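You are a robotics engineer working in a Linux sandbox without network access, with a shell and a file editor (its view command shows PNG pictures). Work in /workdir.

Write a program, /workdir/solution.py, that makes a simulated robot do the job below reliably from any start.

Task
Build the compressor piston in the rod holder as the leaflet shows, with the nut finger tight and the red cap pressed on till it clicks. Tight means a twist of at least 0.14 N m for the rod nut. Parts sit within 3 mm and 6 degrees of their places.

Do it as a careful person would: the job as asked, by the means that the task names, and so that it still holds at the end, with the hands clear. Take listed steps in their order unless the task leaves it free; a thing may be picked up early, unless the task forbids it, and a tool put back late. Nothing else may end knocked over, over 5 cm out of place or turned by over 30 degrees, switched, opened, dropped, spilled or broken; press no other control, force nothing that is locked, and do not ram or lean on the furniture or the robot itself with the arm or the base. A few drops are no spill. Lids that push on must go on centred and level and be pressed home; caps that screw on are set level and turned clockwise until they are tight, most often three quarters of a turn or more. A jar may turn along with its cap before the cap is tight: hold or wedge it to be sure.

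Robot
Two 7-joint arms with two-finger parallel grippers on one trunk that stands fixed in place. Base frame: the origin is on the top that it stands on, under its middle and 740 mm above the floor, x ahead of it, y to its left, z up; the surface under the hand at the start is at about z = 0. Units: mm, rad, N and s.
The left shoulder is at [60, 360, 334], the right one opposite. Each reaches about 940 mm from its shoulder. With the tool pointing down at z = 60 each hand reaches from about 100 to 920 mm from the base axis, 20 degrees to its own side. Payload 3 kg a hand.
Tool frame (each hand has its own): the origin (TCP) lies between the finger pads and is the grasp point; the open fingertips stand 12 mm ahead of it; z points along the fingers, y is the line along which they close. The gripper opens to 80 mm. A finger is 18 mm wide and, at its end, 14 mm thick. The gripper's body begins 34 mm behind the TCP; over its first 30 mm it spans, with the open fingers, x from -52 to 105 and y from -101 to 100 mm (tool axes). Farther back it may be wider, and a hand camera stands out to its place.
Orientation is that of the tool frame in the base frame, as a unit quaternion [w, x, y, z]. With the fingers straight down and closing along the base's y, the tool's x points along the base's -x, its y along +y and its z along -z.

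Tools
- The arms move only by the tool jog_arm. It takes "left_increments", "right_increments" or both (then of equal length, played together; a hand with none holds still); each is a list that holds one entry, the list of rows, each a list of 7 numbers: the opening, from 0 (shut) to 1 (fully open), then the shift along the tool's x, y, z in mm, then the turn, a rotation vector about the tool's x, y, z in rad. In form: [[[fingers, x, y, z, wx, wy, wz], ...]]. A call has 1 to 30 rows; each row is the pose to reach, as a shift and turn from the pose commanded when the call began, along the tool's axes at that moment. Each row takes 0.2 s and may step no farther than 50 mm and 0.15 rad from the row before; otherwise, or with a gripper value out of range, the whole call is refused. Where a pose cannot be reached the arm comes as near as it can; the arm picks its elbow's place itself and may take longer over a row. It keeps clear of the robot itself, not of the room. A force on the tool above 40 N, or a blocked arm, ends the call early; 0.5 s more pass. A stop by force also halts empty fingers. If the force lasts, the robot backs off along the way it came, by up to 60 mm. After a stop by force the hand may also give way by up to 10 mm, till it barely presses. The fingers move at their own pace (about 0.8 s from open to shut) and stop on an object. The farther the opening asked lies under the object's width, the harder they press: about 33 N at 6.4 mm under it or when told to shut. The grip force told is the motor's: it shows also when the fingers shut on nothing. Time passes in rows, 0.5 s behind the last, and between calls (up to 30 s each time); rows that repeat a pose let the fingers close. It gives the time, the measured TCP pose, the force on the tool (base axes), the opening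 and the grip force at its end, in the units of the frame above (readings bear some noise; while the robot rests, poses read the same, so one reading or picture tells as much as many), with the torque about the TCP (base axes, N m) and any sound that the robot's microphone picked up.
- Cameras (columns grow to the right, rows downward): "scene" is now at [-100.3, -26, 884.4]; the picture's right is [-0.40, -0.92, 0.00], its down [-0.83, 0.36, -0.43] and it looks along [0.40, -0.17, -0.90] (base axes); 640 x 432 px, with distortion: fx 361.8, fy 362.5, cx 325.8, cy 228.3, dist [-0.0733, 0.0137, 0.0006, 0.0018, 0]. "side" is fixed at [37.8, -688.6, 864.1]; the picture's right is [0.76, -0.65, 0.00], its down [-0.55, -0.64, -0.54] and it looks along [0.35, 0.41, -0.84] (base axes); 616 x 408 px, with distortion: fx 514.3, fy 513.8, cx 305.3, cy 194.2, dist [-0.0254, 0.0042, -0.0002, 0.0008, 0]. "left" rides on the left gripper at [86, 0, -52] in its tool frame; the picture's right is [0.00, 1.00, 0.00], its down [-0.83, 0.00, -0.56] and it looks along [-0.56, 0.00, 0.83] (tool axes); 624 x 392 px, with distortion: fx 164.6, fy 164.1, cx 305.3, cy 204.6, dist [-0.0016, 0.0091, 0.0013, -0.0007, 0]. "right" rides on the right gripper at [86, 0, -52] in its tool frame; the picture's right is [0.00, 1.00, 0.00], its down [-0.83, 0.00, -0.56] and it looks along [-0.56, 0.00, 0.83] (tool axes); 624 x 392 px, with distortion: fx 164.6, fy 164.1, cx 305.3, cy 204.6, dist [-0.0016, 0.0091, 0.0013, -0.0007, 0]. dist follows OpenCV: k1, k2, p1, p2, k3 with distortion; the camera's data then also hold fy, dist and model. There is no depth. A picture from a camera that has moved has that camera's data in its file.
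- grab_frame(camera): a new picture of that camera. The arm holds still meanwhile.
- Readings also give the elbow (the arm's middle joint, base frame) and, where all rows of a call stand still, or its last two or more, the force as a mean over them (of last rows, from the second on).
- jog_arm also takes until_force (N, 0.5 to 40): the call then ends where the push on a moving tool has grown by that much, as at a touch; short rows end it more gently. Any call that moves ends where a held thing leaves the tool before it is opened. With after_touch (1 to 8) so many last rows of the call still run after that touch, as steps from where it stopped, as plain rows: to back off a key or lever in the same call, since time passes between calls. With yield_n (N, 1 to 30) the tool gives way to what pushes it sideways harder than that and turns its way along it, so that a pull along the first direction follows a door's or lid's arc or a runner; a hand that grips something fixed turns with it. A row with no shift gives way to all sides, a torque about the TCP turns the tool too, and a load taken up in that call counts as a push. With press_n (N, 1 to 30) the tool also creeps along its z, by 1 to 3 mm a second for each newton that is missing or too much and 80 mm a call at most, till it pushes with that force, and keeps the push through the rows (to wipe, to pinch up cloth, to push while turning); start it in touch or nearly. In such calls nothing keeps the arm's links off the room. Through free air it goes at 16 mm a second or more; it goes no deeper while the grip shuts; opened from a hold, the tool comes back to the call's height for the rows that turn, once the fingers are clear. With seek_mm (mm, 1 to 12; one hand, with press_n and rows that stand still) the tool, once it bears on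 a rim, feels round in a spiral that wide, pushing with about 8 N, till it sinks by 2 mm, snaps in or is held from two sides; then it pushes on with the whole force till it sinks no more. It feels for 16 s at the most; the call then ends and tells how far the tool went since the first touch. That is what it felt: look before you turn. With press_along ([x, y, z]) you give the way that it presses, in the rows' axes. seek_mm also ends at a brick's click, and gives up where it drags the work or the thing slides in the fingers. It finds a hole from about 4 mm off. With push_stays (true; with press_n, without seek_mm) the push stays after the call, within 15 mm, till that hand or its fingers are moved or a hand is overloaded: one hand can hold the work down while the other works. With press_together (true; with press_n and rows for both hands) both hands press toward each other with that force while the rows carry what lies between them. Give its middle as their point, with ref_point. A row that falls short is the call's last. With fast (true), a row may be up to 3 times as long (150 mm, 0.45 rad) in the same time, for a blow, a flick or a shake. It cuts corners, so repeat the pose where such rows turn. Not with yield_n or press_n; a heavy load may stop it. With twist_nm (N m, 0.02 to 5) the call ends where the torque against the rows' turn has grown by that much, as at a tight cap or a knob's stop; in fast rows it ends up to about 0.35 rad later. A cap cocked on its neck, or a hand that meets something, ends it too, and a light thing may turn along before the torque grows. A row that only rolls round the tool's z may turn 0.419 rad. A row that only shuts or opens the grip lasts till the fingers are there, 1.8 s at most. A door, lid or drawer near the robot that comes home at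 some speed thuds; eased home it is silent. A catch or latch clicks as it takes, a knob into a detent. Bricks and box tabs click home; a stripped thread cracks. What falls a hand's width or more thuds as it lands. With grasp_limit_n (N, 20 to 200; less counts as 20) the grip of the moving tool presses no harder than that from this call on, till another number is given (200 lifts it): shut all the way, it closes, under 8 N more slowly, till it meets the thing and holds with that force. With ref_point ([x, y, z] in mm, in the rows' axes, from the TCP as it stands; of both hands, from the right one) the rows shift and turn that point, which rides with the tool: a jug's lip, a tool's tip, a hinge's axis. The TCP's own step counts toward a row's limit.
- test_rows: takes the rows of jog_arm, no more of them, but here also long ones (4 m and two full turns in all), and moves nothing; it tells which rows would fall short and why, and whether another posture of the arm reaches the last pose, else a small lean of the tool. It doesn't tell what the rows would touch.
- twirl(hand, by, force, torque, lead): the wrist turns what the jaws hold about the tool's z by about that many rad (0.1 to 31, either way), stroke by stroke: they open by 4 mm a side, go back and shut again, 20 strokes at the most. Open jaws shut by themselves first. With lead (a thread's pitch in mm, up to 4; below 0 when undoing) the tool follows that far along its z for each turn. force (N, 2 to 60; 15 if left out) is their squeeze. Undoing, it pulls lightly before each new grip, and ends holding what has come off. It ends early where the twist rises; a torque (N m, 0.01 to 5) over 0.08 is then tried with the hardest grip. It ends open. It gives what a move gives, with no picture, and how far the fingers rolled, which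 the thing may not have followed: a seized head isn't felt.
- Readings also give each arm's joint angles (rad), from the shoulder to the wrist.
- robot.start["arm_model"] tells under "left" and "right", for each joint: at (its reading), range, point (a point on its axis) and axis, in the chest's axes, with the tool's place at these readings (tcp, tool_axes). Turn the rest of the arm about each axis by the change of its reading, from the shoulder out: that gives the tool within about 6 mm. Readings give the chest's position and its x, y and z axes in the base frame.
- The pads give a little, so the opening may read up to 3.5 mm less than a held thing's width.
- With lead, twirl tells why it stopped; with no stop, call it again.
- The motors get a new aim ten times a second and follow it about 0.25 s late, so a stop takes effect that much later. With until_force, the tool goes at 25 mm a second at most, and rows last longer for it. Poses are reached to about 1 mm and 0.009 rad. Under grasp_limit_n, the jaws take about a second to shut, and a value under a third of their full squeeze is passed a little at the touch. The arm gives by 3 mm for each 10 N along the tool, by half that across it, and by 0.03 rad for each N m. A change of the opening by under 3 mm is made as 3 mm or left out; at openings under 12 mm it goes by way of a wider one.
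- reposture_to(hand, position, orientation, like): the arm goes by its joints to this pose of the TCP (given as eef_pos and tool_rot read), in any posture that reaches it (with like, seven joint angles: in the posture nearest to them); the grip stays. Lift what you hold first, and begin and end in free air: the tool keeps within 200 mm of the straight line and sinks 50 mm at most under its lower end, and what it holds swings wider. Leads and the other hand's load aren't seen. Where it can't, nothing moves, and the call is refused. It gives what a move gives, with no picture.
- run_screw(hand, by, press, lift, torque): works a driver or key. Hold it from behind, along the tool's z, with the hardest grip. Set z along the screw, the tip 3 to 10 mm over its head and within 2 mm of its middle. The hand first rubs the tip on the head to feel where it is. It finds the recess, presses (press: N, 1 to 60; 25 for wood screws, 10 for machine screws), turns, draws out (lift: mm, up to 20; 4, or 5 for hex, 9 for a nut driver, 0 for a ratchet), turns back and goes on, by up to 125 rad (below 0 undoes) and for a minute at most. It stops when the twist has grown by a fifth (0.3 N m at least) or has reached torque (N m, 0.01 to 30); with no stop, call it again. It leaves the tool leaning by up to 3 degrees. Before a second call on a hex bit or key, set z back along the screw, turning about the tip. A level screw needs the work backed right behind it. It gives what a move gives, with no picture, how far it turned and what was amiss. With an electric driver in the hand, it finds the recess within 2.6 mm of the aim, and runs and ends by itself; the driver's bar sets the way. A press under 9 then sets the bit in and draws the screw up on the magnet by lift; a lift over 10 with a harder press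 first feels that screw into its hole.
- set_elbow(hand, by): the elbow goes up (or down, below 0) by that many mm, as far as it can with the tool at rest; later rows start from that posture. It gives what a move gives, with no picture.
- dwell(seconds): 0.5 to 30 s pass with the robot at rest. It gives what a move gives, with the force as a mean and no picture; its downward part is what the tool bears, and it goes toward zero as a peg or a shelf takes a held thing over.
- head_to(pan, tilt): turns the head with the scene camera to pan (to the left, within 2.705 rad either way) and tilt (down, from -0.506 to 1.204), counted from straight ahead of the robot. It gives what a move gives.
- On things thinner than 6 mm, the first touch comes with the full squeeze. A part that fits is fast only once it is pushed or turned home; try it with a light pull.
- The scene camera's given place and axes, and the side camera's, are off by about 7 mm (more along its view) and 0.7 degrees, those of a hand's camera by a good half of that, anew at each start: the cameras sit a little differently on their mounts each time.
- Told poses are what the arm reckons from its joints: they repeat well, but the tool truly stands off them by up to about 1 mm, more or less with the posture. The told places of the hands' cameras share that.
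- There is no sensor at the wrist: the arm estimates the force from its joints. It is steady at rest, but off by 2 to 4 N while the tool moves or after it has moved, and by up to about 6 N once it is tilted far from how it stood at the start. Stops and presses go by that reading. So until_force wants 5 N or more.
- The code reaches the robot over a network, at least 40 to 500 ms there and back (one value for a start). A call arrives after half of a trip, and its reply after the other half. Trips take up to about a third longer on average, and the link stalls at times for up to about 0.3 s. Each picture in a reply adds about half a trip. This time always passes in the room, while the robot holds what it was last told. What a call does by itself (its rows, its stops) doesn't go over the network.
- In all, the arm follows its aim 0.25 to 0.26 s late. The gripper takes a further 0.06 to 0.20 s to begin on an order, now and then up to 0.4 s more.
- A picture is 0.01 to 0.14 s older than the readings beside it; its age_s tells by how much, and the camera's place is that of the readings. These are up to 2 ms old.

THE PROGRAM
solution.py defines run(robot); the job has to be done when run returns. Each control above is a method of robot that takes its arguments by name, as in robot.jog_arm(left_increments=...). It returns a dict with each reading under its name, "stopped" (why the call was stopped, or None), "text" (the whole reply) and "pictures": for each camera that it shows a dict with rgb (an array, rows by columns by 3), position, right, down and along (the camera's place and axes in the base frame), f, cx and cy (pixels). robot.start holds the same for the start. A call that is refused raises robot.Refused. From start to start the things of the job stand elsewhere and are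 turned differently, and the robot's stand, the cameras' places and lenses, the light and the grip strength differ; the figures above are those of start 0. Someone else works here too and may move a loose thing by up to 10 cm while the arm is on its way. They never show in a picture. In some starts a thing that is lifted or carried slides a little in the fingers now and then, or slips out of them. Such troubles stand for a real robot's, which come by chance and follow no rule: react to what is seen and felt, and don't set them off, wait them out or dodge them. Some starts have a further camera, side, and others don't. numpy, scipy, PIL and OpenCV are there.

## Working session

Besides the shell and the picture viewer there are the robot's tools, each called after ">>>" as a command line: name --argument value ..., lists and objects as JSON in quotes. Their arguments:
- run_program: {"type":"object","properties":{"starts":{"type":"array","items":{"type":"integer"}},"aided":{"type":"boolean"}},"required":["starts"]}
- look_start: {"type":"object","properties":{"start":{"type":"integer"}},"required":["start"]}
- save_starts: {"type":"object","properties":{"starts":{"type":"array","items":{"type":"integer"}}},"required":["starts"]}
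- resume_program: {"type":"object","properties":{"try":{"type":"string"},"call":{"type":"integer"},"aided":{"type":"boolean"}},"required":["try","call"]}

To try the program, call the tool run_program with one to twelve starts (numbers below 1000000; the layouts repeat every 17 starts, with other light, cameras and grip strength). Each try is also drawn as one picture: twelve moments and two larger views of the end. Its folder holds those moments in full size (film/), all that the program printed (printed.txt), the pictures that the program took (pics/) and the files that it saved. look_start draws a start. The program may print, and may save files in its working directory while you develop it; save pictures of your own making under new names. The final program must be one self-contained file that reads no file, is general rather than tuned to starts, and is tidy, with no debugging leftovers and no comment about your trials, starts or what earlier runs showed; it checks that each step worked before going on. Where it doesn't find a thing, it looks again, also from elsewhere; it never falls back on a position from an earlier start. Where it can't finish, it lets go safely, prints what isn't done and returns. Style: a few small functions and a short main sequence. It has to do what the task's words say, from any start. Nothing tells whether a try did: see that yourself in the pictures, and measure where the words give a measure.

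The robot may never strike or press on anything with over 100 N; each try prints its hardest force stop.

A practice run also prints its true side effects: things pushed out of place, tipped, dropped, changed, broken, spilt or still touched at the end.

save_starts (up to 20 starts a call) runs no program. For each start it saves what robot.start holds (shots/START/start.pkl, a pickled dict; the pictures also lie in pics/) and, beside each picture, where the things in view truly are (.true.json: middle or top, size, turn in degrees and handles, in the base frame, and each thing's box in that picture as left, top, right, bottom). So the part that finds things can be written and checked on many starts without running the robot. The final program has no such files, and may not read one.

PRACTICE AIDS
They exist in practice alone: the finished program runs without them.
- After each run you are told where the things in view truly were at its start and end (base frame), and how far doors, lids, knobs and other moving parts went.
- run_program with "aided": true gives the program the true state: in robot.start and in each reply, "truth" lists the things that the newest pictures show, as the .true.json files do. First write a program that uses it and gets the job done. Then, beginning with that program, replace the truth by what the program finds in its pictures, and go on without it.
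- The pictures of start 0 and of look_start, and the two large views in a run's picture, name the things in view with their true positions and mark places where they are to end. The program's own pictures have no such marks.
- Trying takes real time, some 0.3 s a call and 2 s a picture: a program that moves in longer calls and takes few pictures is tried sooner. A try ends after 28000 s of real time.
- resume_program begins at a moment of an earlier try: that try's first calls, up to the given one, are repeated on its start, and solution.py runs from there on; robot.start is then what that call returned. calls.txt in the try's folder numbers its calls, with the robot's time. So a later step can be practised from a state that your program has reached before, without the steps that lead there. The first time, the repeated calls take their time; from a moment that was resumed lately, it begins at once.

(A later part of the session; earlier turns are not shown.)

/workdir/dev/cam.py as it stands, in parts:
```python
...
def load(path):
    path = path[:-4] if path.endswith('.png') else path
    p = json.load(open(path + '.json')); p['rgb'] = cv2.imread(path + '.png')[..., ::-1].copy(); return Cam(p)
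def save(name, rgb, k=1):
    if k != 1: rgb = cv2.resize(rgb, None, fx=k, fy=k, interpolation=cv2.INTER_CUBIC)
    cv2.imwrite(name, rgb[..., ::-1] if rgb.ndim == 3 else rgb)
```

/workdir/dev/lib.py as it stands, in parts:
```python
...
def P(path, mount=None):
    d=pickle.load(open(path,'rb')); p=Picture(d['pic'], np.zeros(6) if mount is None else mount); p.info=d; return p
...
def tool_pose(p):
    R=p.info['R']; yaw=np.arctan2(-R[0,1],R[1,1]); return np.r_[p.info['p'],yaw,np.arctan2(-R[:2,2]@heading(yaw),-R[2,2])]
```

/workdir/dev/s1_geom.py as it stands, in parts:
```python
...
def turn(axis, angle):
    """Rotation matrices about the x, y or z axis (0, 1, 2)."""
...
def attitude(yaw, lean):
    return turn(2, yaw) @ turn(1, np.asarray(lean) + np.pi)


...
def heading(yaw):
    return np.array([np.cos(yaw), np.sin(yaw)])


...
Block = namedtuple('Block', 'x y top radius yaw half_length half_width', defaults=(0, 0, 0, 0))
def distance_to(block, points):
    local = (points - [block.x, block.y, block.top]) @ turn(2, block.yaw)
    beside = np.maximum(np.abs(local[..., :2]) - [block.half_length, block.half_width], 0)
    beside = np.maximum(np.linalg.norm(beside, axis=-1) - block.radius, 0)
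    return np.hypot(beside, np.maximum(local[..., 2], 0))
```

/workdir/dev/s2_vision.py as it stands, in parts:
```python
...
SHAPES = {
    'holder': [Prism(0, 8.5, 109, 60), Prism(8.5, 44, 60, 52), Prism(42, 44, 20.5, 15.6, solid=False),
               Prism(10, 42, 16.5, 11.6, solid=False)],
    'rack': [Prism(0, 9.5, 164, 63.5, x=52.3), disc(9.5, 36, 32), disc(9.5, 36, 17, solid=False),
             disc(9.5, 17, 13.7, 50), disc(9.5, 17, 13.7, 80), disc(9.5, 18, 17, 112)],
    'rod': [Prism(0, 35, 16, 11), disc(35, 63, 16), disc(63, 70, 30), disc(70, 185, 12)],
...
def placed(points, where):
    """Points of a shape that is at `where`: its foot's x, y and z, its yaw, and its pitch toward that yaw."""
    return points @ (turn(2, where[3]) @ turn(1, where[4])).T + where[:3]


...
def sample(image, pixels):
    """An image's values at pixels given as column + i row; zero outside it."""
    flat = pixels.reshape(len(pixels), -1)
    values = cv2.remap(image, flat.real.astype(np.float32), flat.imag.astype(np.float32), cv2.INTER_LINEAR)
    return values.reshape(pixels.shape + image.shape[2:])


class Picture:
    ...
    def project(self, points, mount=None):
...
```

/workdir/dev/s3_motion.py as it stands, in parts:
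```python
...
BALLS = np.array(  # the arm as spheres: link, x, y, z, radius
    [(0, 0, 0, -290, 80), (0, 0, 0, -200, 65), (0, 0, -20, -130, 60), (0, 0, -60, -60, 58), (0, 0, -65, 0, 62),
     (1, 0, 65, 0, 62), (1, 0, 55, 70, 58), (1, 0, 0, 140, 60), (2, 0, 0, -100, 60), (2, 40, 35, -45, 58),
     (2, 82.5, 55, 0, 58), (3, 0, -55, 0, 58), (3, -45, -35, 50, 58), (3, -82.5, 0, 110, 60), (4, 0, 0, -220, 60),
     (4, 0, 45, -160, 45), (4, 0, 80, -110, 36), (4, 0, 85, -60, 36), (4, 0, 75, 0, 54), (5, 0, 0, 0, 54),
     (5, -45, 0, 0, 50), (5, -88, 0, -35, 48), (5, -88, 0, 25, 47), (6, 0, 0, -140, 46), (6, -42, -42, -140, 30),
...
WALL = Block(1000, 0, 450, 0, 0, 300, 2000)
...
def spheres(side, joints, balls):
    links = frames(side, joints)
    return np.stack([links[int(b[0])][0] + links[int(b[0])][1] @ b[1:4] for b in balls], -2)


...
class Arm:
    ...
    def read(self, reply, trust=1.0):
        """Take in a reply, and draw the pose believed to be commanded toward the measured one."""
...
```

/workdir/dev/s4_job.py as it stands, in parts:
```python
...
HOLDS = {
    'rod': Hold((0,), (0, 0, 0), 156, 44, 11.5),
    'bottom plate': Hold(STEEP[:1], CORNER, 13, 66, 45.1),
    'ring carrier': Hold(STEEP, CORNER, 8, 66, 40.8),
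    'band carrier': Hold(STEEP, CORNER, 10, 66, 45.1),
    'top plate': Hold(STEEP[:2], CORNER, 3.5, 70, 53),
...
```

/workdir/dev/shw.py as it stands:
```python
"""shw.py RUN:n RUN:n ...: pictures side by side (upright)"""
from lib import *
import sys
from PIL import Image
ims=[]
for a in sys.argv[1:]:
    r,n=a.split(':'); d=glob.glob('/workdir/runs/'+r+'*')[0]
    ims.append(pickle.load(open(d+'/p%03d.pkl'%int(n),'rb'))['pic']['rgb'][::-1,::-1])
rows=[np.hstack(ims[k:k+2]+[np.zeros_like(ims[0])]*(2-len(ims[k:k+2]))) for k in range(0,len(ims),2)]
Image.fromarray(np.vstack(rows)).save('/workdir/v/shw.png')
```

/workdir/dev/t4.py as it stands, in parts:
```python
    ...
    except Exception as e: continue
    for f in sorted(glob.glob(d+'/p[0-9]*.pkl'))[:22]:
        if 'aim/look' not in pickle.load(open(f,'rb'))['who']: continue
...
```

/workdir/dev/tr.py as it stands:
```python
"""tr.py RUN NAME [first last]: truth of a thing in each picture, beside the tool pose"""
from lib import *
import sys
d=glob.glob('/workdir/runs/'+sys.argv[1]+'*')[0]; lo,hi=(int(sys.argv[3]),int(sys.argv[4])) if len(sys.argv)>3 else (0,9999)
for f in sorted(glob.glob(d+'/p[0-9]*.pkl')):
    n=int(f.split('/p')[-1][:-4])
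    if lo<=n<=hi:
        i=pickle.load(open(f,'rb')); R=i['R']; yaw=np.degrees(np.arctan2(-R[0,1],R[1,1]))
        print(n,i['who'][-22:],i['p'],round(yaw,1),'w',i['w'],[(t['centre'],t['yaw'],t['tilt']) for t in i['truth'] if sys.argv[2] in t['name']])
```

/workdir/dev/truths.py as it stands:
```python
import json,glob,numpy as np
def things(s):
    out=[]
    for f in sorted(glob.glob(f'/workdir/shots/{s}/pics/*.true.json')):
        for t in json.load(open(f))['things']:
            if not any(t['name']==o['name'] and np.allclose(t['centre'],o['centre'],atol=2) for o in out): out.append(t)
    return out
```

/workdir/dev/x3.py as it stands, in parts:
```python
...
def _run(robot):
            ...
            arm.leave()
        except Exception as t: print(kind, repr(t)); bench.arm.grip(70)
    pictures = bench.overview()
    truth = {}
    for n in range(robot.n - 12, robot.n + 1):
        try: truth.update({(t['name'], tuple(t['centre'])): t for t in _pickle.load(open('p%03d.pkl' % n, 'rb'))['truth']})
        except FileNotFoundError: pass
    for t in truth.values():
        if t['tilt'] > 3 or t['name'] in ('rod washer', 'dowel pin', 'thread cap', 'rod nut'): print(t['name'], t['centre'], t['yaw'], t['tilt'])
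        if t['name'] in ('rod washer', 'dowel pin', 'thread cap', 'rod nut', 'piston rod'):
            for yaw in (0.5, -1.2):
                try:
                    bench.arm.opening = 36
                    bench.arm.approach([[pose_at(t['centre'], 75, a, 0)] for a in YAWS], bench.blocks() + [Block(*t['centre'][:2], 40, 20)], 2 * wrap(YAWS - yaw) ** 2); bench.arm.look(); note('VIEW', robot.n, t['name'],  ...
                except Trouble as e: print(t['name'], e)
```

View /workdir/v/shw.png

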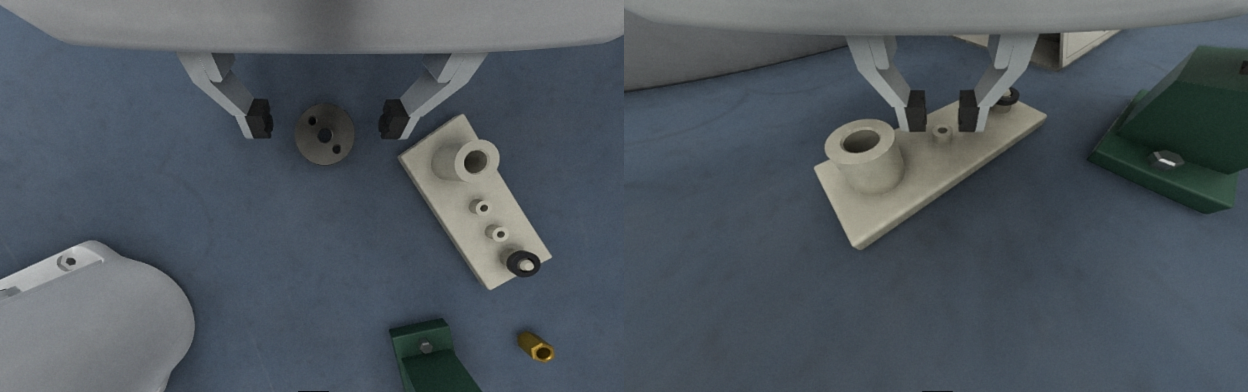

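```bash
cd /workdir; grep -h fixtures runs/030_start92/log.txt runs/030_start93/log.txt runs/025_start58/log.txt; grep -h -m1 leant runs/025_start58/log.txt | cut -c1-250; cat > /tmp/a.py <<'E'
from lib import *
from truths import things
note=lambda *a:None
exec(open('/workdir/dev/s4_job.py').read())
for r,q in (('030_start92',[-0.0, 0.32, 0.15, 2.64, -0.28, 0.18, 1.46]),('030_start93',[0.18, 0.31, -0.05, 2.66, 0.09, 0.16, -1.26]),('030_start93',[0.18, 0.31, -0.04, 2.65, 0.08, 0.17, -1.51]),('030_start93',[-0.01, 0.32, 0.04, 2.66, -0.08, 0.16, -0.68])):
    L=open(f'runs/{r}/log.txt').read(); leaflet=np.array(eval(re.search(r'^fixtures.* (\[.*?\])$',L,re.M).group(1)))
    behind = heading(leaflet[3] + np.pi / 2)
    B=[WALL]+[Block(*(leaflet[:2] + behind * (d + 85)), (d + 25) * 1.8, 0, leaflet[3], 215, 105) for d in range(0, 150, 25)]
    c=spheres('left',np.array(q),BALLS); d=np.array([distance_to(b,c)-BALLS[:,4] for b in B]); k=np.argsort(d.min(0))[:3]
    print([(BALLS[i].astype(int).tolist(),c[i].round().tolist(),round(d[:,i].min(),1),round(B[d[:,i].argmin()].top)) for i in k])
    print(c[14:23].round().tolist())
for s in range(17):
    print(s,[(t['centre'],t['size'],t['yaw']) for t in things(s) if t['name']=='leaflet'])
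E
dev/py /tmp/a.py
```

```text
fixtures [0.86, 0.84, 0.65] [362.0, 212.0, 0.0, -1.54, 0.0] [476.0, 298.0, 0.0, -1.86, 0.0] [508.0, -142.0, 0.0, -1.44, 0.0]
fixtures [0.86, 0.82, 0.65] [364.0, 216.0, 0.0, -1.54, 0.0] [472.0, 334.0, 0.0, -1.7, 0.0] [470.0, -62.0, 0.0, -1.62, 0.0]
6 jog_arm l find_fixtures/overview/view/approach/go t 12.7 p [402.7, 449.7, 351.8] w 80.1 F [1.5, -0.8, -0.9] q [-0.4, -0.4, 0.17, 2.39, -0.02, 1.48, -0.26]  
7 PIC find_fixtures/overview/view/look
9 jog_arm l find_fixtures/overview/view/approach/go t 16.0 p [402.5, 239.3, 351.5] w 80.1 F [1.5, 0.7, 0.3] q [-0.21, -0.41, 0.44, 2.36, 0.23, 1.51, 0.12]  
10 PIC find_fixtures/overview/view/look
12 jog_arm l find_fixtures/overview/view/approach/go t 19.2 p [403.4, 30.0, 352.0] w 80.1 F [1.0, 0.2, -1.3] q [-0.05, -0.09, 0.71, 2.06, 0.27, 1.44, 0.57]  
13 PIC find_fixtures/overview/view/look
fixtures [0.8399999737739563, 0.8299999833106995, 0.6700000166893005] [366.0, 222.0, 0.0, -1.54, 0.0] [480.0, 310.0, 0.0, -1.86, 0.0] [512.0, -128.0, 0.0, -1.44, 0.0]
14 jog_arm l find_fixtures/view/approach/go_home/rise/go t 23.8 p [402.8, 30.2, 399.7] w 80.1 F [1.9, 0.3, -1.0] q [-0.05, -0.12, 0.69, 1.97, 0.28, 1.56, 0.58]  
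15 reposture_to l find_fixtures/view/approach/go_home t 25.9 p [498.3, 271.4, 425.2] w 80.1 F [0.5, 0.7, 0.7] q [0.19, -0.35, 0.0, 2.2, 0.0, 1.3, -0.2] {'like': [0.2, -0.35, 0.0, 2.2, 0.0, 1.3, -0.2]} 
17 jog_arm l find_fixtures/view/approach/go t 30.5 p [364.9, 221.9, 74.0] w 80.1 F [-2.9, 0.6, 1.2] q [0.39, 0.27, 0.22, 2.52, -0.58, 1.04, -0.22]  
18 PIC find_fixtures/view/look
19 jog_arm l find_fixtures/view/approach/leave/go t 32.8 p [365.5, 221.8, 255.5] w 80.1 F [-0.5, -0.4, 0.1] q [0.39, -0.19, 0.26, 2.49, -0.38, 1.44, -0.5]  
21 jog_arm l find_fixtures/view/approach/go t 35.6 p [426.0, 161.6, 163.6] w 80.1 F [-2.1, -1.3, -2.2] q [0.42, 0.17, 0.3, 2.34, -0.61, 1.23, -0.47]  
22 PIC find_fixtures/view/look
23 jog_arm l find_fixtures/view/approach/leave/go t 37.5 p [425.5, 162.2, 255.1] w 80.1 F [-0.4, 1.0, -1.5] q [0.41, -0.01, 0.31, 2.3, -0.52, 1.4, -0.61]  
24 jog_arm l find_fixtures/view/approach/go_home/rise/go t 39.4 p [425.2, 161.2, 400.1] w 80.1 F [-0.8, -0.9, 0.2] q [0.42, -0.17, 0.32, 2.1, -0.47, 1.7, -0.79]  
25 reposture_to l find_fixtures/view/approach/go_home t 41.1 p [498.4, 270.5, 425.1] w 80.1 F [1.5, 0.4, -1.8] q [0.17, -0.35, 0.03, 2.2, 0.01, 1.3, -0.21] {'like': [0.2, -0.35, 0.0, 2.2, 0.0, 1.3, -0.2]} 
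27 jog_arm l find_fixtures/view/approach/go t 45.0 p [366.4, 183.4, 73.4] w 80.1 F [-0.7, -1.0, -1.1] q [0.23, 0.34, 0.16, 2.4, 0.23, 1.09, 0.22]  
28 PIC find_fixtures/view/look
29 jog_arm l find_fixtures/view/approach/leave/go t 47.3 p [366.4, 183.1, 254.8] w 80.1 F [-1.0, 0.3, -1.5] q [0.21, -0.06, 0.17, 2.34, 0.25, 1.55, 0.28]  
31 jog_arm l find_fixtures/view/approach/go t 51.6 p [327.7, 200.5, 108.0] w 80.1 F [0.4, 1.8, 0.5] q [0.24, -0.16, 0.35, 3.0, 0.17, 0.3, 0.95]  
32 PIC find_fixtures/view/look
264 jog_arm l pick/go t 499.9 p [474.2, 312.8, 37.0] w 20.0 F [1.7, -0.1, 0.0] q [0.15, 0.33, -0.02, 2.64, 0.05, 0.17, -0.97] {'until_force': 10} the left forearm leant on something, up to 23 N
[([6, 14, -81, -92, 24], [529.0, 221.0, 133.0], np.float64(117.9), 135), ([6, 92, 0, -64, 21], [420.0, 194.0, 104.0], np.float64(118.1), 90), ([6, 0, -81, -56, 26], [537.0, 233.0, 97.0], np.float64(126.9), 180)]
[[346.0, 325.0, 462.0], [375.0, 362.0, 404.0], [398.0, 390.0, 355.0], [409.0, 391.0, 306.0], [415.0, 378.0, 247.0], [385.0, 309.0, 246.0], [426.0, 291.0, 247.0], [465.0, 274.0, 282.0], [465.0, 274.0, 222.0]]
[([6, -40, 0, -66, 21], [479.0, 276.0, 106.0], np.float64(104.0), 90), ([6, -42, -42, -140, 30], [439.0, 263.0, 179.0], np.float64(110.4), 135), ([6, -14, 81, -92, 24], [550.0, 323.0, 133.0], np.float64(125.6), 450)]
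[[341.0, 321.0, 462.0], [354.0, 365.0, 403.0], [364.0, 400.0, 354.0], [373.0, 404.0, 305.0], [382.0, 394.0, 246.0], [379.0, 319.0, 246.0], [424.0, 317.0, 246.0], [467.0, 315.0, 282.0], [467.0, 315.0, 222.0]]
[([6, -40, 0, -66, 21], [472.0, 269.0, 107.0], np.float64(97.6), 90), ([6, -42, -42, -140, 30], [429.0, 267.0, 181.0], np.float64(119.1), 135), ([6, -14, 54, -92, 24], [526.0, 295.0, 134.0], np.float64(120.3), 135)]
[[343.0, 318.0, 463.0], [356.0, 362.0, 404.0], [368.0, 396.0, 355.0], [377.0, 401.0, 306.0], [387.0, 390.0, 247.0], [382.0, 315.0, 247.0], [427.0, 312.0, 248.0], [470.0, 310.0, 283.0], [470.0, 309.0, 223.0]]
[([6, -42, -42, -140, 30], [468.0, 281.0, 176.0], np.float64(112.4), 135), ([6, -14, -81, -92, 24], [421.0, 273.0, 127.0], np.float64(118.0), 90), ([6, 0, -81, -56, 26], [411.0, 283.0, 91.0], np.float64(120.2), 45)]
[[345.0, 354.0, 459.0], [360.0, 397.0, 400.0], [372.0, 431.0, 351.0], [380.0, 435.0, 302.0], [389.0, 424.0, 242.0], [381.0, 350.0, 242.0], [426.0, 345.0, 242.0], [468.0, 340.0, 278.0], [468.0, 340.0, 218.0]]
0 []
1 []
2 []
3 []
4 []
5 []
6 []
7 []
8 []
9 []
10 []
11 [([571.0, -89.0, 133.0], [420.0, 193.0, 265.0], -99.0)]
12 []
13 []
14 []
15 []
16 []
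```

```bash
cd /workdir; cat > /tmp/a.py <<'E'
from lib import *
from PIL import Image
ims=[]
for r in ('030_start92','030_start85'):
    s=pickle.load(open(f'runs/{r}/start.pkl','rb'))
    for cam in ('scene','side'):
        if cam not in s['pictures']: continue
        p=Picture(s['pictures'][cam],np.zeros(6)); im=p.data['rgb'].copy()
        for side in ('left','right'):
            c=spheres(side,np.array(s[side+'_joint angles']),BALLS)
            for b,x in list(zip(BALLS,c))[:23]:
                z=p.project(x); d=(x-p.origin)@p.axes[2]
                if d>100: cv2.circle(im,(int(z.real),int(z.imag)),int(b[4]*p.data['f']/d),(255,0,0) if b[0]==4 else (0,255,0),1)
        ims.append(cv2.resize(im,(640,432)))
ims+=[np.zeros_like(ims[0])]*(len(ims)%2)
Image.fromarray(np.vstack([np.hstack(ims[k:k+2]) for k in range(0,len(ims),2)])).save('v/a.png')
E
dev/py /tmp/a.py
```

```text
(no output)
```

View /workdir/v/a.png

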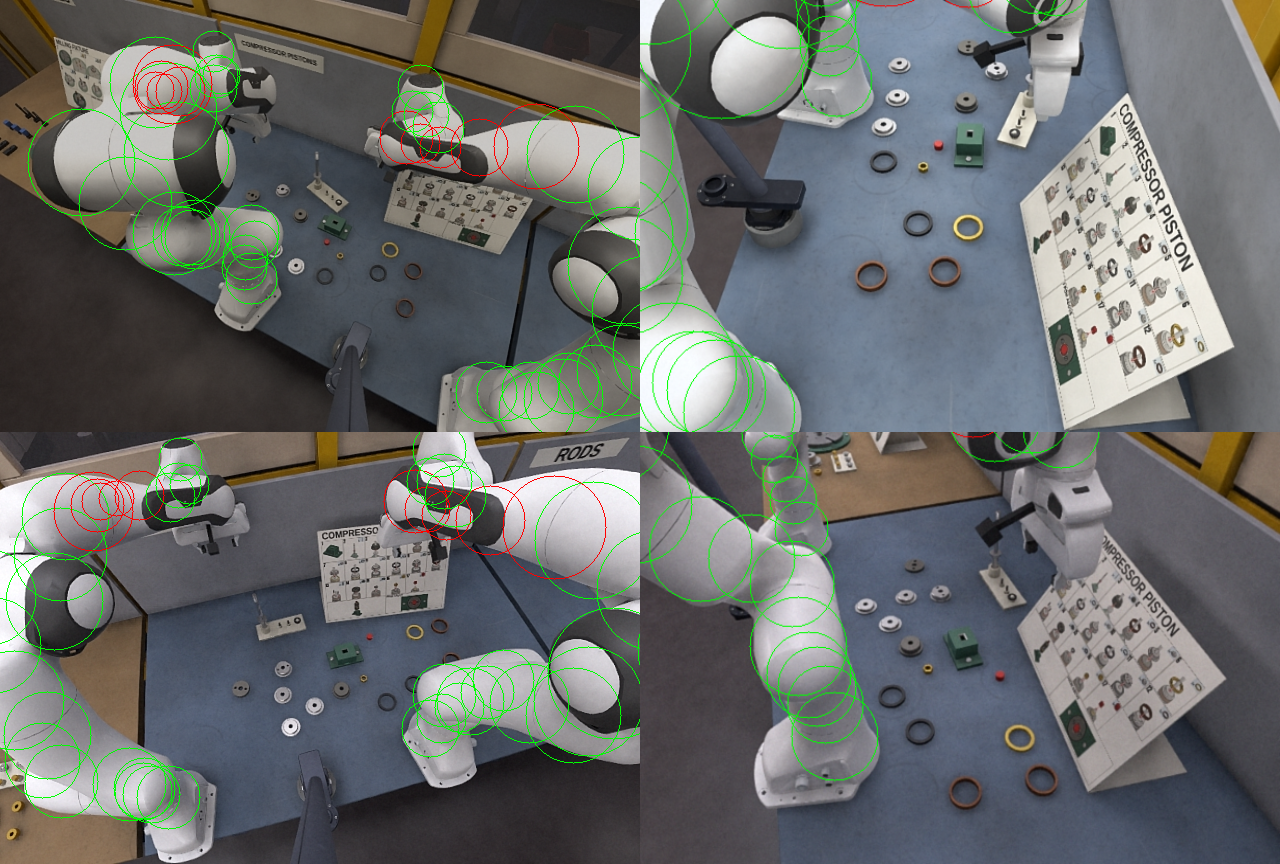

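```bash
cd /workdir; dev/lg 023_start52 "STEP dowel" | head -12; dev/py dev/tr.py 023_start52 "setting" | awk '{print $1, $(NF-4),$(NF-3),$(NF-1)}' | uniq -f1 | head; for r in 030_start88 030_start90 030_start101 024_start51 025_start56 025_start59; do grep -m1 -B4 "not where" runs/$r/log.txt | grep -E "spot |STEP" | cut -c1-100; done; cat dev/fake.py; cat dev/truths.py
```

```text
STEP dowel pin 145
  spot dowel pin [505.17, 360.05, 10.0, -1.06, 0.0] 0.49 1.35
  spot dowel pin [504.96, 360.53, 10.0, -1.06, 0.0] 0.46 0.52
  width 4.8
  held [4.46, 0.11, -3.43, 0.0, -0.01] 0.53
  goal [361.42, 220.04, 0.0, 4.72, 0.0] 0.38
  lower [0.76, -0.24, 8.93] F
  felt [0.96, -0.04, 8.63]
  lower [0.76, 0.66, 8.93] F
  felt [0.66, 0.36, 8.23]
  lower [1.36, 1.16, 7.83] F
  felt [1.86, -3.34, 8.43]
7 351.8] 0.1 80.1
10 352.2] 0.1 80.1
13 352.4] 0.2 80.1
16 74.4] 0.1 80.1
20 164.3] -90.1 80.1
25 74.5] 74.6 80.1
29 108.5] 15.1 80.1
33 207.8] 44.9 44.1
36 166.2] 44.9 44.1
43 226.3] 15.7 11.4
  spot ring carrier [278.41, 307.91, 0.0, 1.4, 0.0] 0.04 0.45
  spot rider band [415.64, -498.17, 0.0, 0.0, 0.0] 0.05 4.24
  spot bottom plate [375.09, 345.31, 0.0, 0.0, 0.0] 0.08 7.82
  spot ring carrier [277.16, 47.57, 0.0, 1.05, 0.0] 0.04 10.73
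  spot ring carrier [210.85, 127.39, 0.0, 1.4, 0.0] 0.09 5.51
  spot ring carrier [218.64, 397.46, 0.0, 1.4, 0.0] 0.07 8.18
"""kinematic stand-in for the robot, for trying the planner offline"""
import pickle
exec(open('/workdir/dev/s1_geom.py').read()); exec(open('/workdir/dev/s3_motion.py').read())
class Fake:
    class Refused(Exception): pass
    def __init__(s, start):
        st = pickle.load(open(f'/workdir/shots/{start}/start.pkl', 'rb')); s.q = {k: np.array(st[k + '_joint angles']) for k in ('left', 'right')}
        s.t = 0; s.homes = 0; s.Refused = Fake.Refused; s.start = s.reply(); s.st = st
    def reply(s):
        r = dict(stopped=None, text='every row is in reach', time=s.t)
        for k, q in s.q.items():
            p, R = frames(k, q)[-1]
            r.update({k + '_eef_pos': p.tolist(), k + '_tool_rot': np.roll(Rotation.from_matrix(R).as_quat(), 1).tolist(), k + '_joint angles': q.tolist(), k + '_gripper_width': 80})
        return r
    def test_rows(s, **kw): return s.reply()
    def reposture_to(s, hand, like, **kw): s.q[hand] = np.array(like); s.t += 5; s.homes += 1; return s.reply()
    def jog_arm(s, **kw):
        k = 'left' if 'left_increments' in kw else 'right'; rows = np.array(kw[k + '_increments'][0]); p, R = frames(k, s.q[k])[-1]
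        assert len(rows) <= 30
        d = np.diff(np.r_[np.zeros((1, 3)), rows[:, 1:4]], axis=0); assert np.linalg.norm(d, axis=1).max() < 50
        P = p + rows[:, 1:4] @ R.T; Rs = R @ Rotation.from_rotvec(rows[:, 4:]).as_matrix()
        yaw = np.arctan2(-Rs[:, 0, 1], Rs[:, 1, 1]); lean = np.arctan2(-(Rs[:, :2, 2] * heading(yaw).T).sum(1), -Rs[:, 2, 2])
        q, short = follow(k, s.q[k], np.c_[P, yaw, lean][None]); s.q[k] = q[0, -1]; s.t += 0.2 * len(rows) + 0.8
        return s.reply()
import json,glob,numpy as np
def things(s):
    out=[]
    for f in sorted(glob.glob(f'/workdir/shots/{s}/pics/*.true.json')):
        for t in json.load(open(f))['things']:
            if not any(t['name']==o['name'] and np.allclose(t['centre'],o['centre'],atol=2) for o in out): out.append(t)
    return out
```

```bash
cd /workdir; cat > /tmp/a.py <<'E'
from lib import *
# does the rack ever move?  how far do held parts slide?
for d in sorted(glob.glob('runs/0[23]*')):
    fs=sorted(glob.glob(d+'/p[0-9]*.pkl')); c=[]
    for f in fs[::3]:
        T=pickle.load(open(f,'rb')).get('truth') or []
        c+=[t['centre'][:2] for t in T if t['name']=='setting block']
    if c and np.ptp(c,axis=0).max()>1: print(d,np.ptp(c,axis=0))
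H=[]
for d in sorted(glob.glob('runs/02[5-8]*')+glob.glob('runs/030*')):
    for l in open(d+'/log.txt'):
        if l.startswith('STEP'): s=l[5:].strip()
        if l.startswith('  held'):
            v=eval(l[7:l.index(']')+1]); sh=float(l.split()[-1]); H.append(v)
            if np.abs(v[:3]).max()>2.5 or sh<0.3: print(d[5:],s,v,sh)
        if l.startswith('  gauge') and abs(float(l.split()[1]))>2: print(d,l)
print(len(H),np.std(H,0))
E
dev/py /tmp/a.py | cut -c1-120 | tail -40
```

```text
025_start56 dowel pin -17 145 [0.05, 0.25, -0.09, 0.0, 0.0] 0.29
025_start56 dowel pin -17 145 [0.06, -0.0, -3.18, 0.0, 0.0] 0.35
025_start56 dowel pin -17 145 [0.06, 0.17, -4.13, 0.0, 0.0] 0.34
025_start58 ring carrier 0 100 [-0.07, 0.66, -3.42, 0.0, 0.04] 0.54
025_start58 ring carrier 0 100 [0.57, 0.04, -3.1, 0.0, -0.03] 0.53
025_start58 dowel pin 17 145 [0.04, -0.26, 2.82, 0.0, 0.0] 0.37
025_start58 top plate 0 157 [0.34, 0.42, -2.55, 0.01, -0.03] 0.53
025_start58 cap 0 186 [1.32, -0.82, -7.12, 0.0, -0.05] 0.65
025_start59 dowel pin -17 145 [0.04, 0.84, 2.74, 0.0, 0.02] 0.3
025_start59 dowel pin 17 145 [0.05, 0.1, 3.29, 0.0, 0.0] 0.34
025_start59 top plate 0 157 [1.59, 0.6, -2.6, 0.0, -0.06] 0.48
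025_start59 washer 0 167 [-2.68, 0.8, 2.08, 0.0, -0.03] 0.5
025_start59 cap 0 186 [3.81, 0.57, -4.19, 0.0, -0.05] 0.54
025_start59 cap 0 186 [3.66, 1.49, -3.33, 0.0, -0.04] 0.52
026_start56 cap 0 186 [1.2, -0.46, -3.21, 0.0, 0.0] 0.52
027_start60 rod 0 10 [-0.88, -0.25, -2.59, 0.0, 0.02] 0.2
027_start63 rod 0 10 [-2.69, -0.59, -2.7, 0.0, 0.05] 0.47
027_start68 nut 0 171 [2.39, -0.29, -2.92, -0.01, 0.0] 0.41
027_start68 cap 0 186 [2.24, 1.08, -3.94, 0.0, 0.0] 0.46
runs/028_start60   gauge 5.2

028_start60 rod 0 10 [-2.85, -0.31, 0.17, 0.0, 0.0] 0.46
028_start61 cap 0 186 [3.55, 0.11, -4.79, 0.0, 0.0] 0.52
028_start63 cap 0 186 [1.4, -0.58, -3.61, 0.0, 0.0] 0.54
028_start69 ring carrier 0 127 [0.54, -0.11, -3.71, 0.0, 0.0] 0.62
028_start73 cap 0 186 [2.34, -0.5, -4.63, 0.0, 0.0] 0.5
030_start101 cap 0 186 [2.43, 0.48, -5.54, 0.0, 0.0] 0.47
030_start71 scraper ring 0 105 [0.22, 0.42, -2.71, 0.0, 0.0] 0.69
030_start86 bottom plate 0 80 [1.15, 0.09, -3.33, 0.0, 0.0] 0.53
030_start86 rider band 0 88 [0.81, 0.15, -5.59, 0.0, 0.0] 0.58
030_start86 band carrier 0 140 [-0.04, -1.12, -4.79, -0.0, 0.0] 0.49
030_start86 rider band 0 145 [1.07, -0.33, -4.41, 0.0, 0.0] 0.62
030_start86 top plate 0 157 [0.31, -1.23, -2.83, 0.02, 0.0] 0.59
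030_start86 cap 0 186 [3.93, 0.57, -4.6, 0.0, 0.0] 0.45
030_start90 cap 0 186 [1.1, 0.52, -4.01, 0.0, 0.0] 0.54
030_start93 top plate 0 157 [-0.13, 1.0, -3.22, 0.06, 0.0] 0.55
030_start93 cap 0 186 [3.78, -0.25, -5.74, 0.0, 0.0] 0.44
030_start97 cap 0 186 [1.49, 0.99, -5.17, 0.0, 0.0] 0.48
030_start99 rider band 0 88 [0.82, 0.25, -5.2, 0.0, 0.0] 0.57
393 [0.94 0.61 1.35 0.01 0.02]
```

```bash
cd /workdir; cat > /tmp/a.py <<'E'
from lib import *
note=lambda *a:None
exec(open('/workdir/dev/s4_job.py').read())
NAME={'washer':'rod washer','nut':'rod nut','cap':'thread cap','rod':'piston rod'}
E=[]
for d in sorted(glob.glob('runs/028*')+glob.glob('runs/030*')):
    L=open(d+'/log.txt').read().split('\n')
    for i,l in enumerate(L):
        if l.startswith('STEP'): kind=' '.join(l.split()[1:-2])
        if l.startswith('  held'):
            v=np.array(eval(l[7:l.index(']')+1])); n=int(L[i-1].split()[0]); p=P(d+'/p%03d.pkl'%n); pose=tool_pose(p); h=HOLDS[kind]
            T=[t for t in p.info['truth'] if t['name']==NAME.get(kind,kind) and np.linalg.norm(t['centre']-pose[:3])<70]
            if not T: continue
            H=max(q.top for q in SHAPES[kind]); foot=(np.array(T[0]['centre'])-[0,0,H/2]-pose[:3])@turn(2,pose[3])
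            guess=attitude(0,pose[4])@np.array(h.point)-[0,0,h.height]; t=foot-guess
            k=0
            while L[i+1+k].split()[0] not in ('pat','TROUBLE'): k+=1
            pecks=sum(x.startswith('  lower') for x in L[i:i+k+1])
            E.append((kind,t,v[:3]))
            if np.abs(t).max()>2.2 or np.abs(v[:2]-t[:2]).max()>2 or pecks>1: print(d[5:],kind,'true',t,'seen',v[:3],'tilt',T[0]['tilt'],'pecks',pecks)
for k in HOLDS:
    a=[(t,v-t) for kk,t,v in E if kk==k]
    if a: a=np.array(a); print(k,len(a),'true',a[:,0].mean(0),a[:,0].std(0),'err',a[:,1].mean(0),a[:,1].std(0))
E
dev/py /tmp/a.py | cut -c1-130
```

```text
028_start60 rod true [-1.1   0.23 -4.9 ] seen [-2.85 -0.31  0.17] tilt 1 pecks 1
028_start69 rod true [-0.44 -0.08 -0.1 ] seen [-0.03 -0.05 -1.31] tilt 1 pecks 9
028_start69 ring carrier true [-0.65 -1.12 -2.5 ] seen [ 0.54 -0.11 -3.71] tilt 1 pecks 1
030_start86 bottom plate true [ 0.37 -0.41 -2.66] seen [ 1.15  0.09 -3.33] tilt 2 pecks 1
030_start86 rider band true [ 0.16 -0.38 -5.45] seen [ 0.81  0.15 -5.59] tilt 1 pecks 19
030_start86 band carrier true [-0.51 -0.68 -4.96] seen [-0.04 -1.12 -4.79] tilt 0 pecks 1
030_start86 rider band true [-0.22 -1.21 -3.75] seen [ 1.07 -0.33 -4.41] tilt 0 pecks 1
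030_start88 ring carrier true [ 2.25 -0.03 -0.01] seen [ 1.66  0.21 -0.04] tilt 0 pecks 1
030_start97 rod true [-0.72  0.07  0.5 ] seen [-0.15  1.29 -1.18] tilt 0 pecks 9
030_start97 ring carrier true [ 2.3   0.29 -0.1 ] seen [ 0.98  0.17 -0.71] tilt 1 pecks 1
030_start97 sealing ring true [2.63 0.   0.55] seen [ 1.65  0.51 -0.17] tilt 0 pecks 1
030_start99 rider band true [ 0.54 -0.54 -4.26] seen [ 0.82  0.25 -5.2 ] tilt 0 pecks 1
rod 16 true [-0.15  0.06 -0.36] [0.76 0.45 1.31] err [-0.14 -0.19 -0.03] [0.66 0.75 1.48]
bottom plate 15 true [0.25 0.06 0.26] [0.64 0.39 0.92] err [ 0.03 -0.18 -1.09] [0.54 0.58 0.57]
ring carrier 43 true [ 0.09 -0.02 -0.02] [0.8  0.44 0.53] err [ 0.06 -0.13 -0.58] [0.68 0.55 0.48]
band carrier 13 true [ 0.48  0.06 -0.1 ] [0.62 0.38 1.44] err [-0.04 -0.19 -1.52] [0.37 0.6  0.96]
top plate 11 true [-0.28  0.1   0.22] [0.46 0.27 0.99] err [ 0.61 -0.08 -2.27] [0.68 0.73 0.61]
rider band 28 true [ 0.09 -0.13 -0.24] [0.64 0.49 1.56] err [ 0.36 -0.06 -0.8 ] [0.52 0.67 0.49]
scraper ring 15 true [-0.01 -0.    0.19] [0.73 0.45 0.33] err [ 0.24  0.04 -0.86] [0.68 0.79 0.63]
sealing ring 27 true [ 0.21 -0.11 -0.01] [0.81 0.45 0.55] err [ 0.36 -0.04 -0.82] [0.63 0.58 0.46]
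washer 11 true [ 0.01 -0.02  0.6 ] [0.9  0.57 0.56] err [-0.54  0.01  0.33] [0.75 0.69 0.78]
nut 11 true [ 0.14 -0.09  0.23] [0.73 0.38 0.35] err [ 0.56  0.16 -0.98] [0.61 0.71 0.89]
cap 1 true [ 2.09 -0.51  0.11] [0. 0. 0.] err [ 1.69  0.26 -5.85] [0. 0. 0.]
```

```bash
cd /workdir; cat > /tmp/a.py <<'E'
from lib import *
from PIL import Image
ims=[]
for d in ('030_start86','030_start93','030_start88'):
    L=open(f'runs/{d}/log.txt').read().split('\n'); i=max(k for k,l in enumerate(L) if l.startswith('  held')); n=int(L[i-1].split()[0])
    ns=[int(l.split()[0]) for l in L[:i] if ' PIC ' in l][-2:]
    for n in ns:
        p=P(f'runs/{d}/p%03d.pkl'%n); z=p.project(p.info['p']+p.info['R']@[-6,0,9]); x,y=int(z.real),int(z.imag)
        ims.append(cv2.resize(p.data['rgb'][y-30:y+30,x-30:x+30][::-1,::-1],None,fx=3.5,fy=3.5,interpolation=cv2.INTER_CUBIC))
    print([t for t in p.info['truth'] if 'cap' in t['name']]); print('\n'.join(L[i:i+12:1][k][:100] for k in range(12) if L[i+k].startswith('  ')))
Image.fromarray(np.hstack(ims)).save('v/a.png')
E
dev/py /tmp/a.py | cut -c1-250
```

```text
[]
  held [3.93, 0.57, -4.6, 0.0, 0.0] 0.45
  lower [0.0, 0.0, 0.0] [0.7, -0.25, 0.29] stopped in row 18 (left hand): the force on the tool chan
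  pat 0.14 stopped in row 21 (left hand): the force on the tool changed by as much as was asked; the
[{'name': 'thread cap', 'centre': [422.0, 184.0, 222.0], 'size': [19.0, 19.0, 14.0], 'yaw': -44.0, 'tilt': 0, 'foot_top_z': [215.0, 228.0]}]
  held [3.78, -0.25, -5.74, 0.0, 0.0] 0.44
  lower [0.0, 0.0, 0.0] [0.31, -0.61, 0.69] stopped in row 18 (left hand): the force on the tool cha
  pat -0.36 None snap
[]
  held [0.86, 0.02, -1.26, 0.0, 0.0] 0.67
  lower [0.0, 0.0, 0.0] [-0.17, -0.14, 0.53] stopped in row 18 (left hand): the force on the tool ch
  pat -0.46 stopped in row 21 (left hand): the force on the tool changed by as much as was asked; th
```

View /workdir/v/a.png

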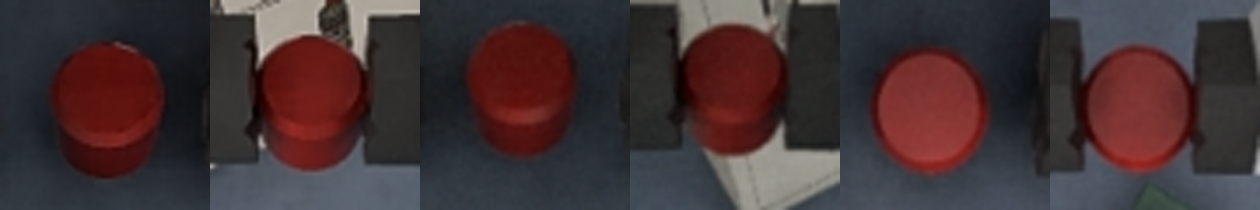

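```bash
cd /workdir; dev/py dev/shw.py 029_start74:182 029_start74:198 029_start70:200 029_start75:205 029_start70:173 029_start75:179; cat > /tmp/a.py <<'E'
from lib import *
from collections import defaultdict
S=defaultdict(list)
R={'dowel pin':(0,10),'rod washer':(9,2),'sealing ring':(25,4),'top plate':(23,5),'ring carrier':(14,6.5),'bottom plate':(14,10),'band carrier':(11,8),'rod nut':(8,6),'thread cap':(3,7),'rider band':(26,6),'scraper ring':(25,4),'piston rod':(0,92)}
for d in sorted(glob.glob('runs/030*')):
    for f in sorted(glob.glob(d+'/p[0-9]*.pkl')):
        p=P(f)
        if 'spot' not in p.info['who']: continue
        for t in p.info['truth']:
            if t['name'] in R and t['tilt']==0 and np.linalg.norm(t['centre']-p.info['p'])<(60 if t['name']!='piston rod' else 120):
                r,h=R[t['name']]; pts=np.c_[r*heading(np.arange(12)*np.pi/6).T,np.full(12,h)]+t['centre']
                S[t['name']].append(np.median(sample(p.colours,p.project(pts)),0))
        for t in p.info['truth']:
            if t['name']=='setting block' and np.linalg.norm(t['centre']-p.info['p'])<120:
                S['rack'].append(np.median(sample(p.colours,p.project(placed(np.array([[x,y,9.5-18] for x in (-20,10,40) for y in (-24,24)]),np.r_[t['centre'],np.radians(t['yaw']),0]))),0))
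for k,v in S.items(): print(k,len(v),*np.percentile(v,[3,50,97],axis=0).T)
E
dev/py /tmp/a.py
```

```text
piston rod 60 [-0.62  0.    0.02] [0.   0.   0.26] [-0.01  0.    0.01]
bottom plate 32 [-0.9  -0.28 -0.05] [0.28 0.34 0.36] [0.02 0.02 0.03]
rider band 44 [-0.87 -0.53 -0.3 ] [0.07 0.74 0.85] [-0.05 -0.04 -0.01]
ring carrier 97 [-0.42  0.31  0.71] [0.22 0.28 0.31] [0.   0.01 0.01]
scraper ring 22 [-0.41 -0.08  0.25] [0.07 1.02 1.14] [0.02 0.24 0.3 ]
sealing ring 40 [-0.99 -0.71 -0.51] [0.04 0.22 0.26] [-0.01 -0.    0.  ]
band carrier 20 [-0.37  0.17  0.35] [0.26 0.28 0.3 ] [-0.    0.    0.01]
dowel pin 54 [-0.9  -0.22  0.64] [0.24 0.36 0.42] [-0.01  0.03  0.05]
rod washer 31 [-1.17 -0.74  0.14] [0.18 0.27 0.37] [-0.01  0.01  0.04]
top plate 19 [-0.76 -0.43 -0.19] [0.31 0.34 0.36] [0.01 0.02 0.03]
rod nut 16 [-0.84 -0.53 -0.14] [0.12 0.98 1.28] [0.03 0.21 0.31]
thread cap 12 [-1.08 -0.65 -0.29] [0.56 1.4  1.8 ] [-0.58 -0.49 -0.13]
rack 11 [-0.07  0.44  0.55] [0.07 0.36 0.39] [0.   0.03 0.04]
```

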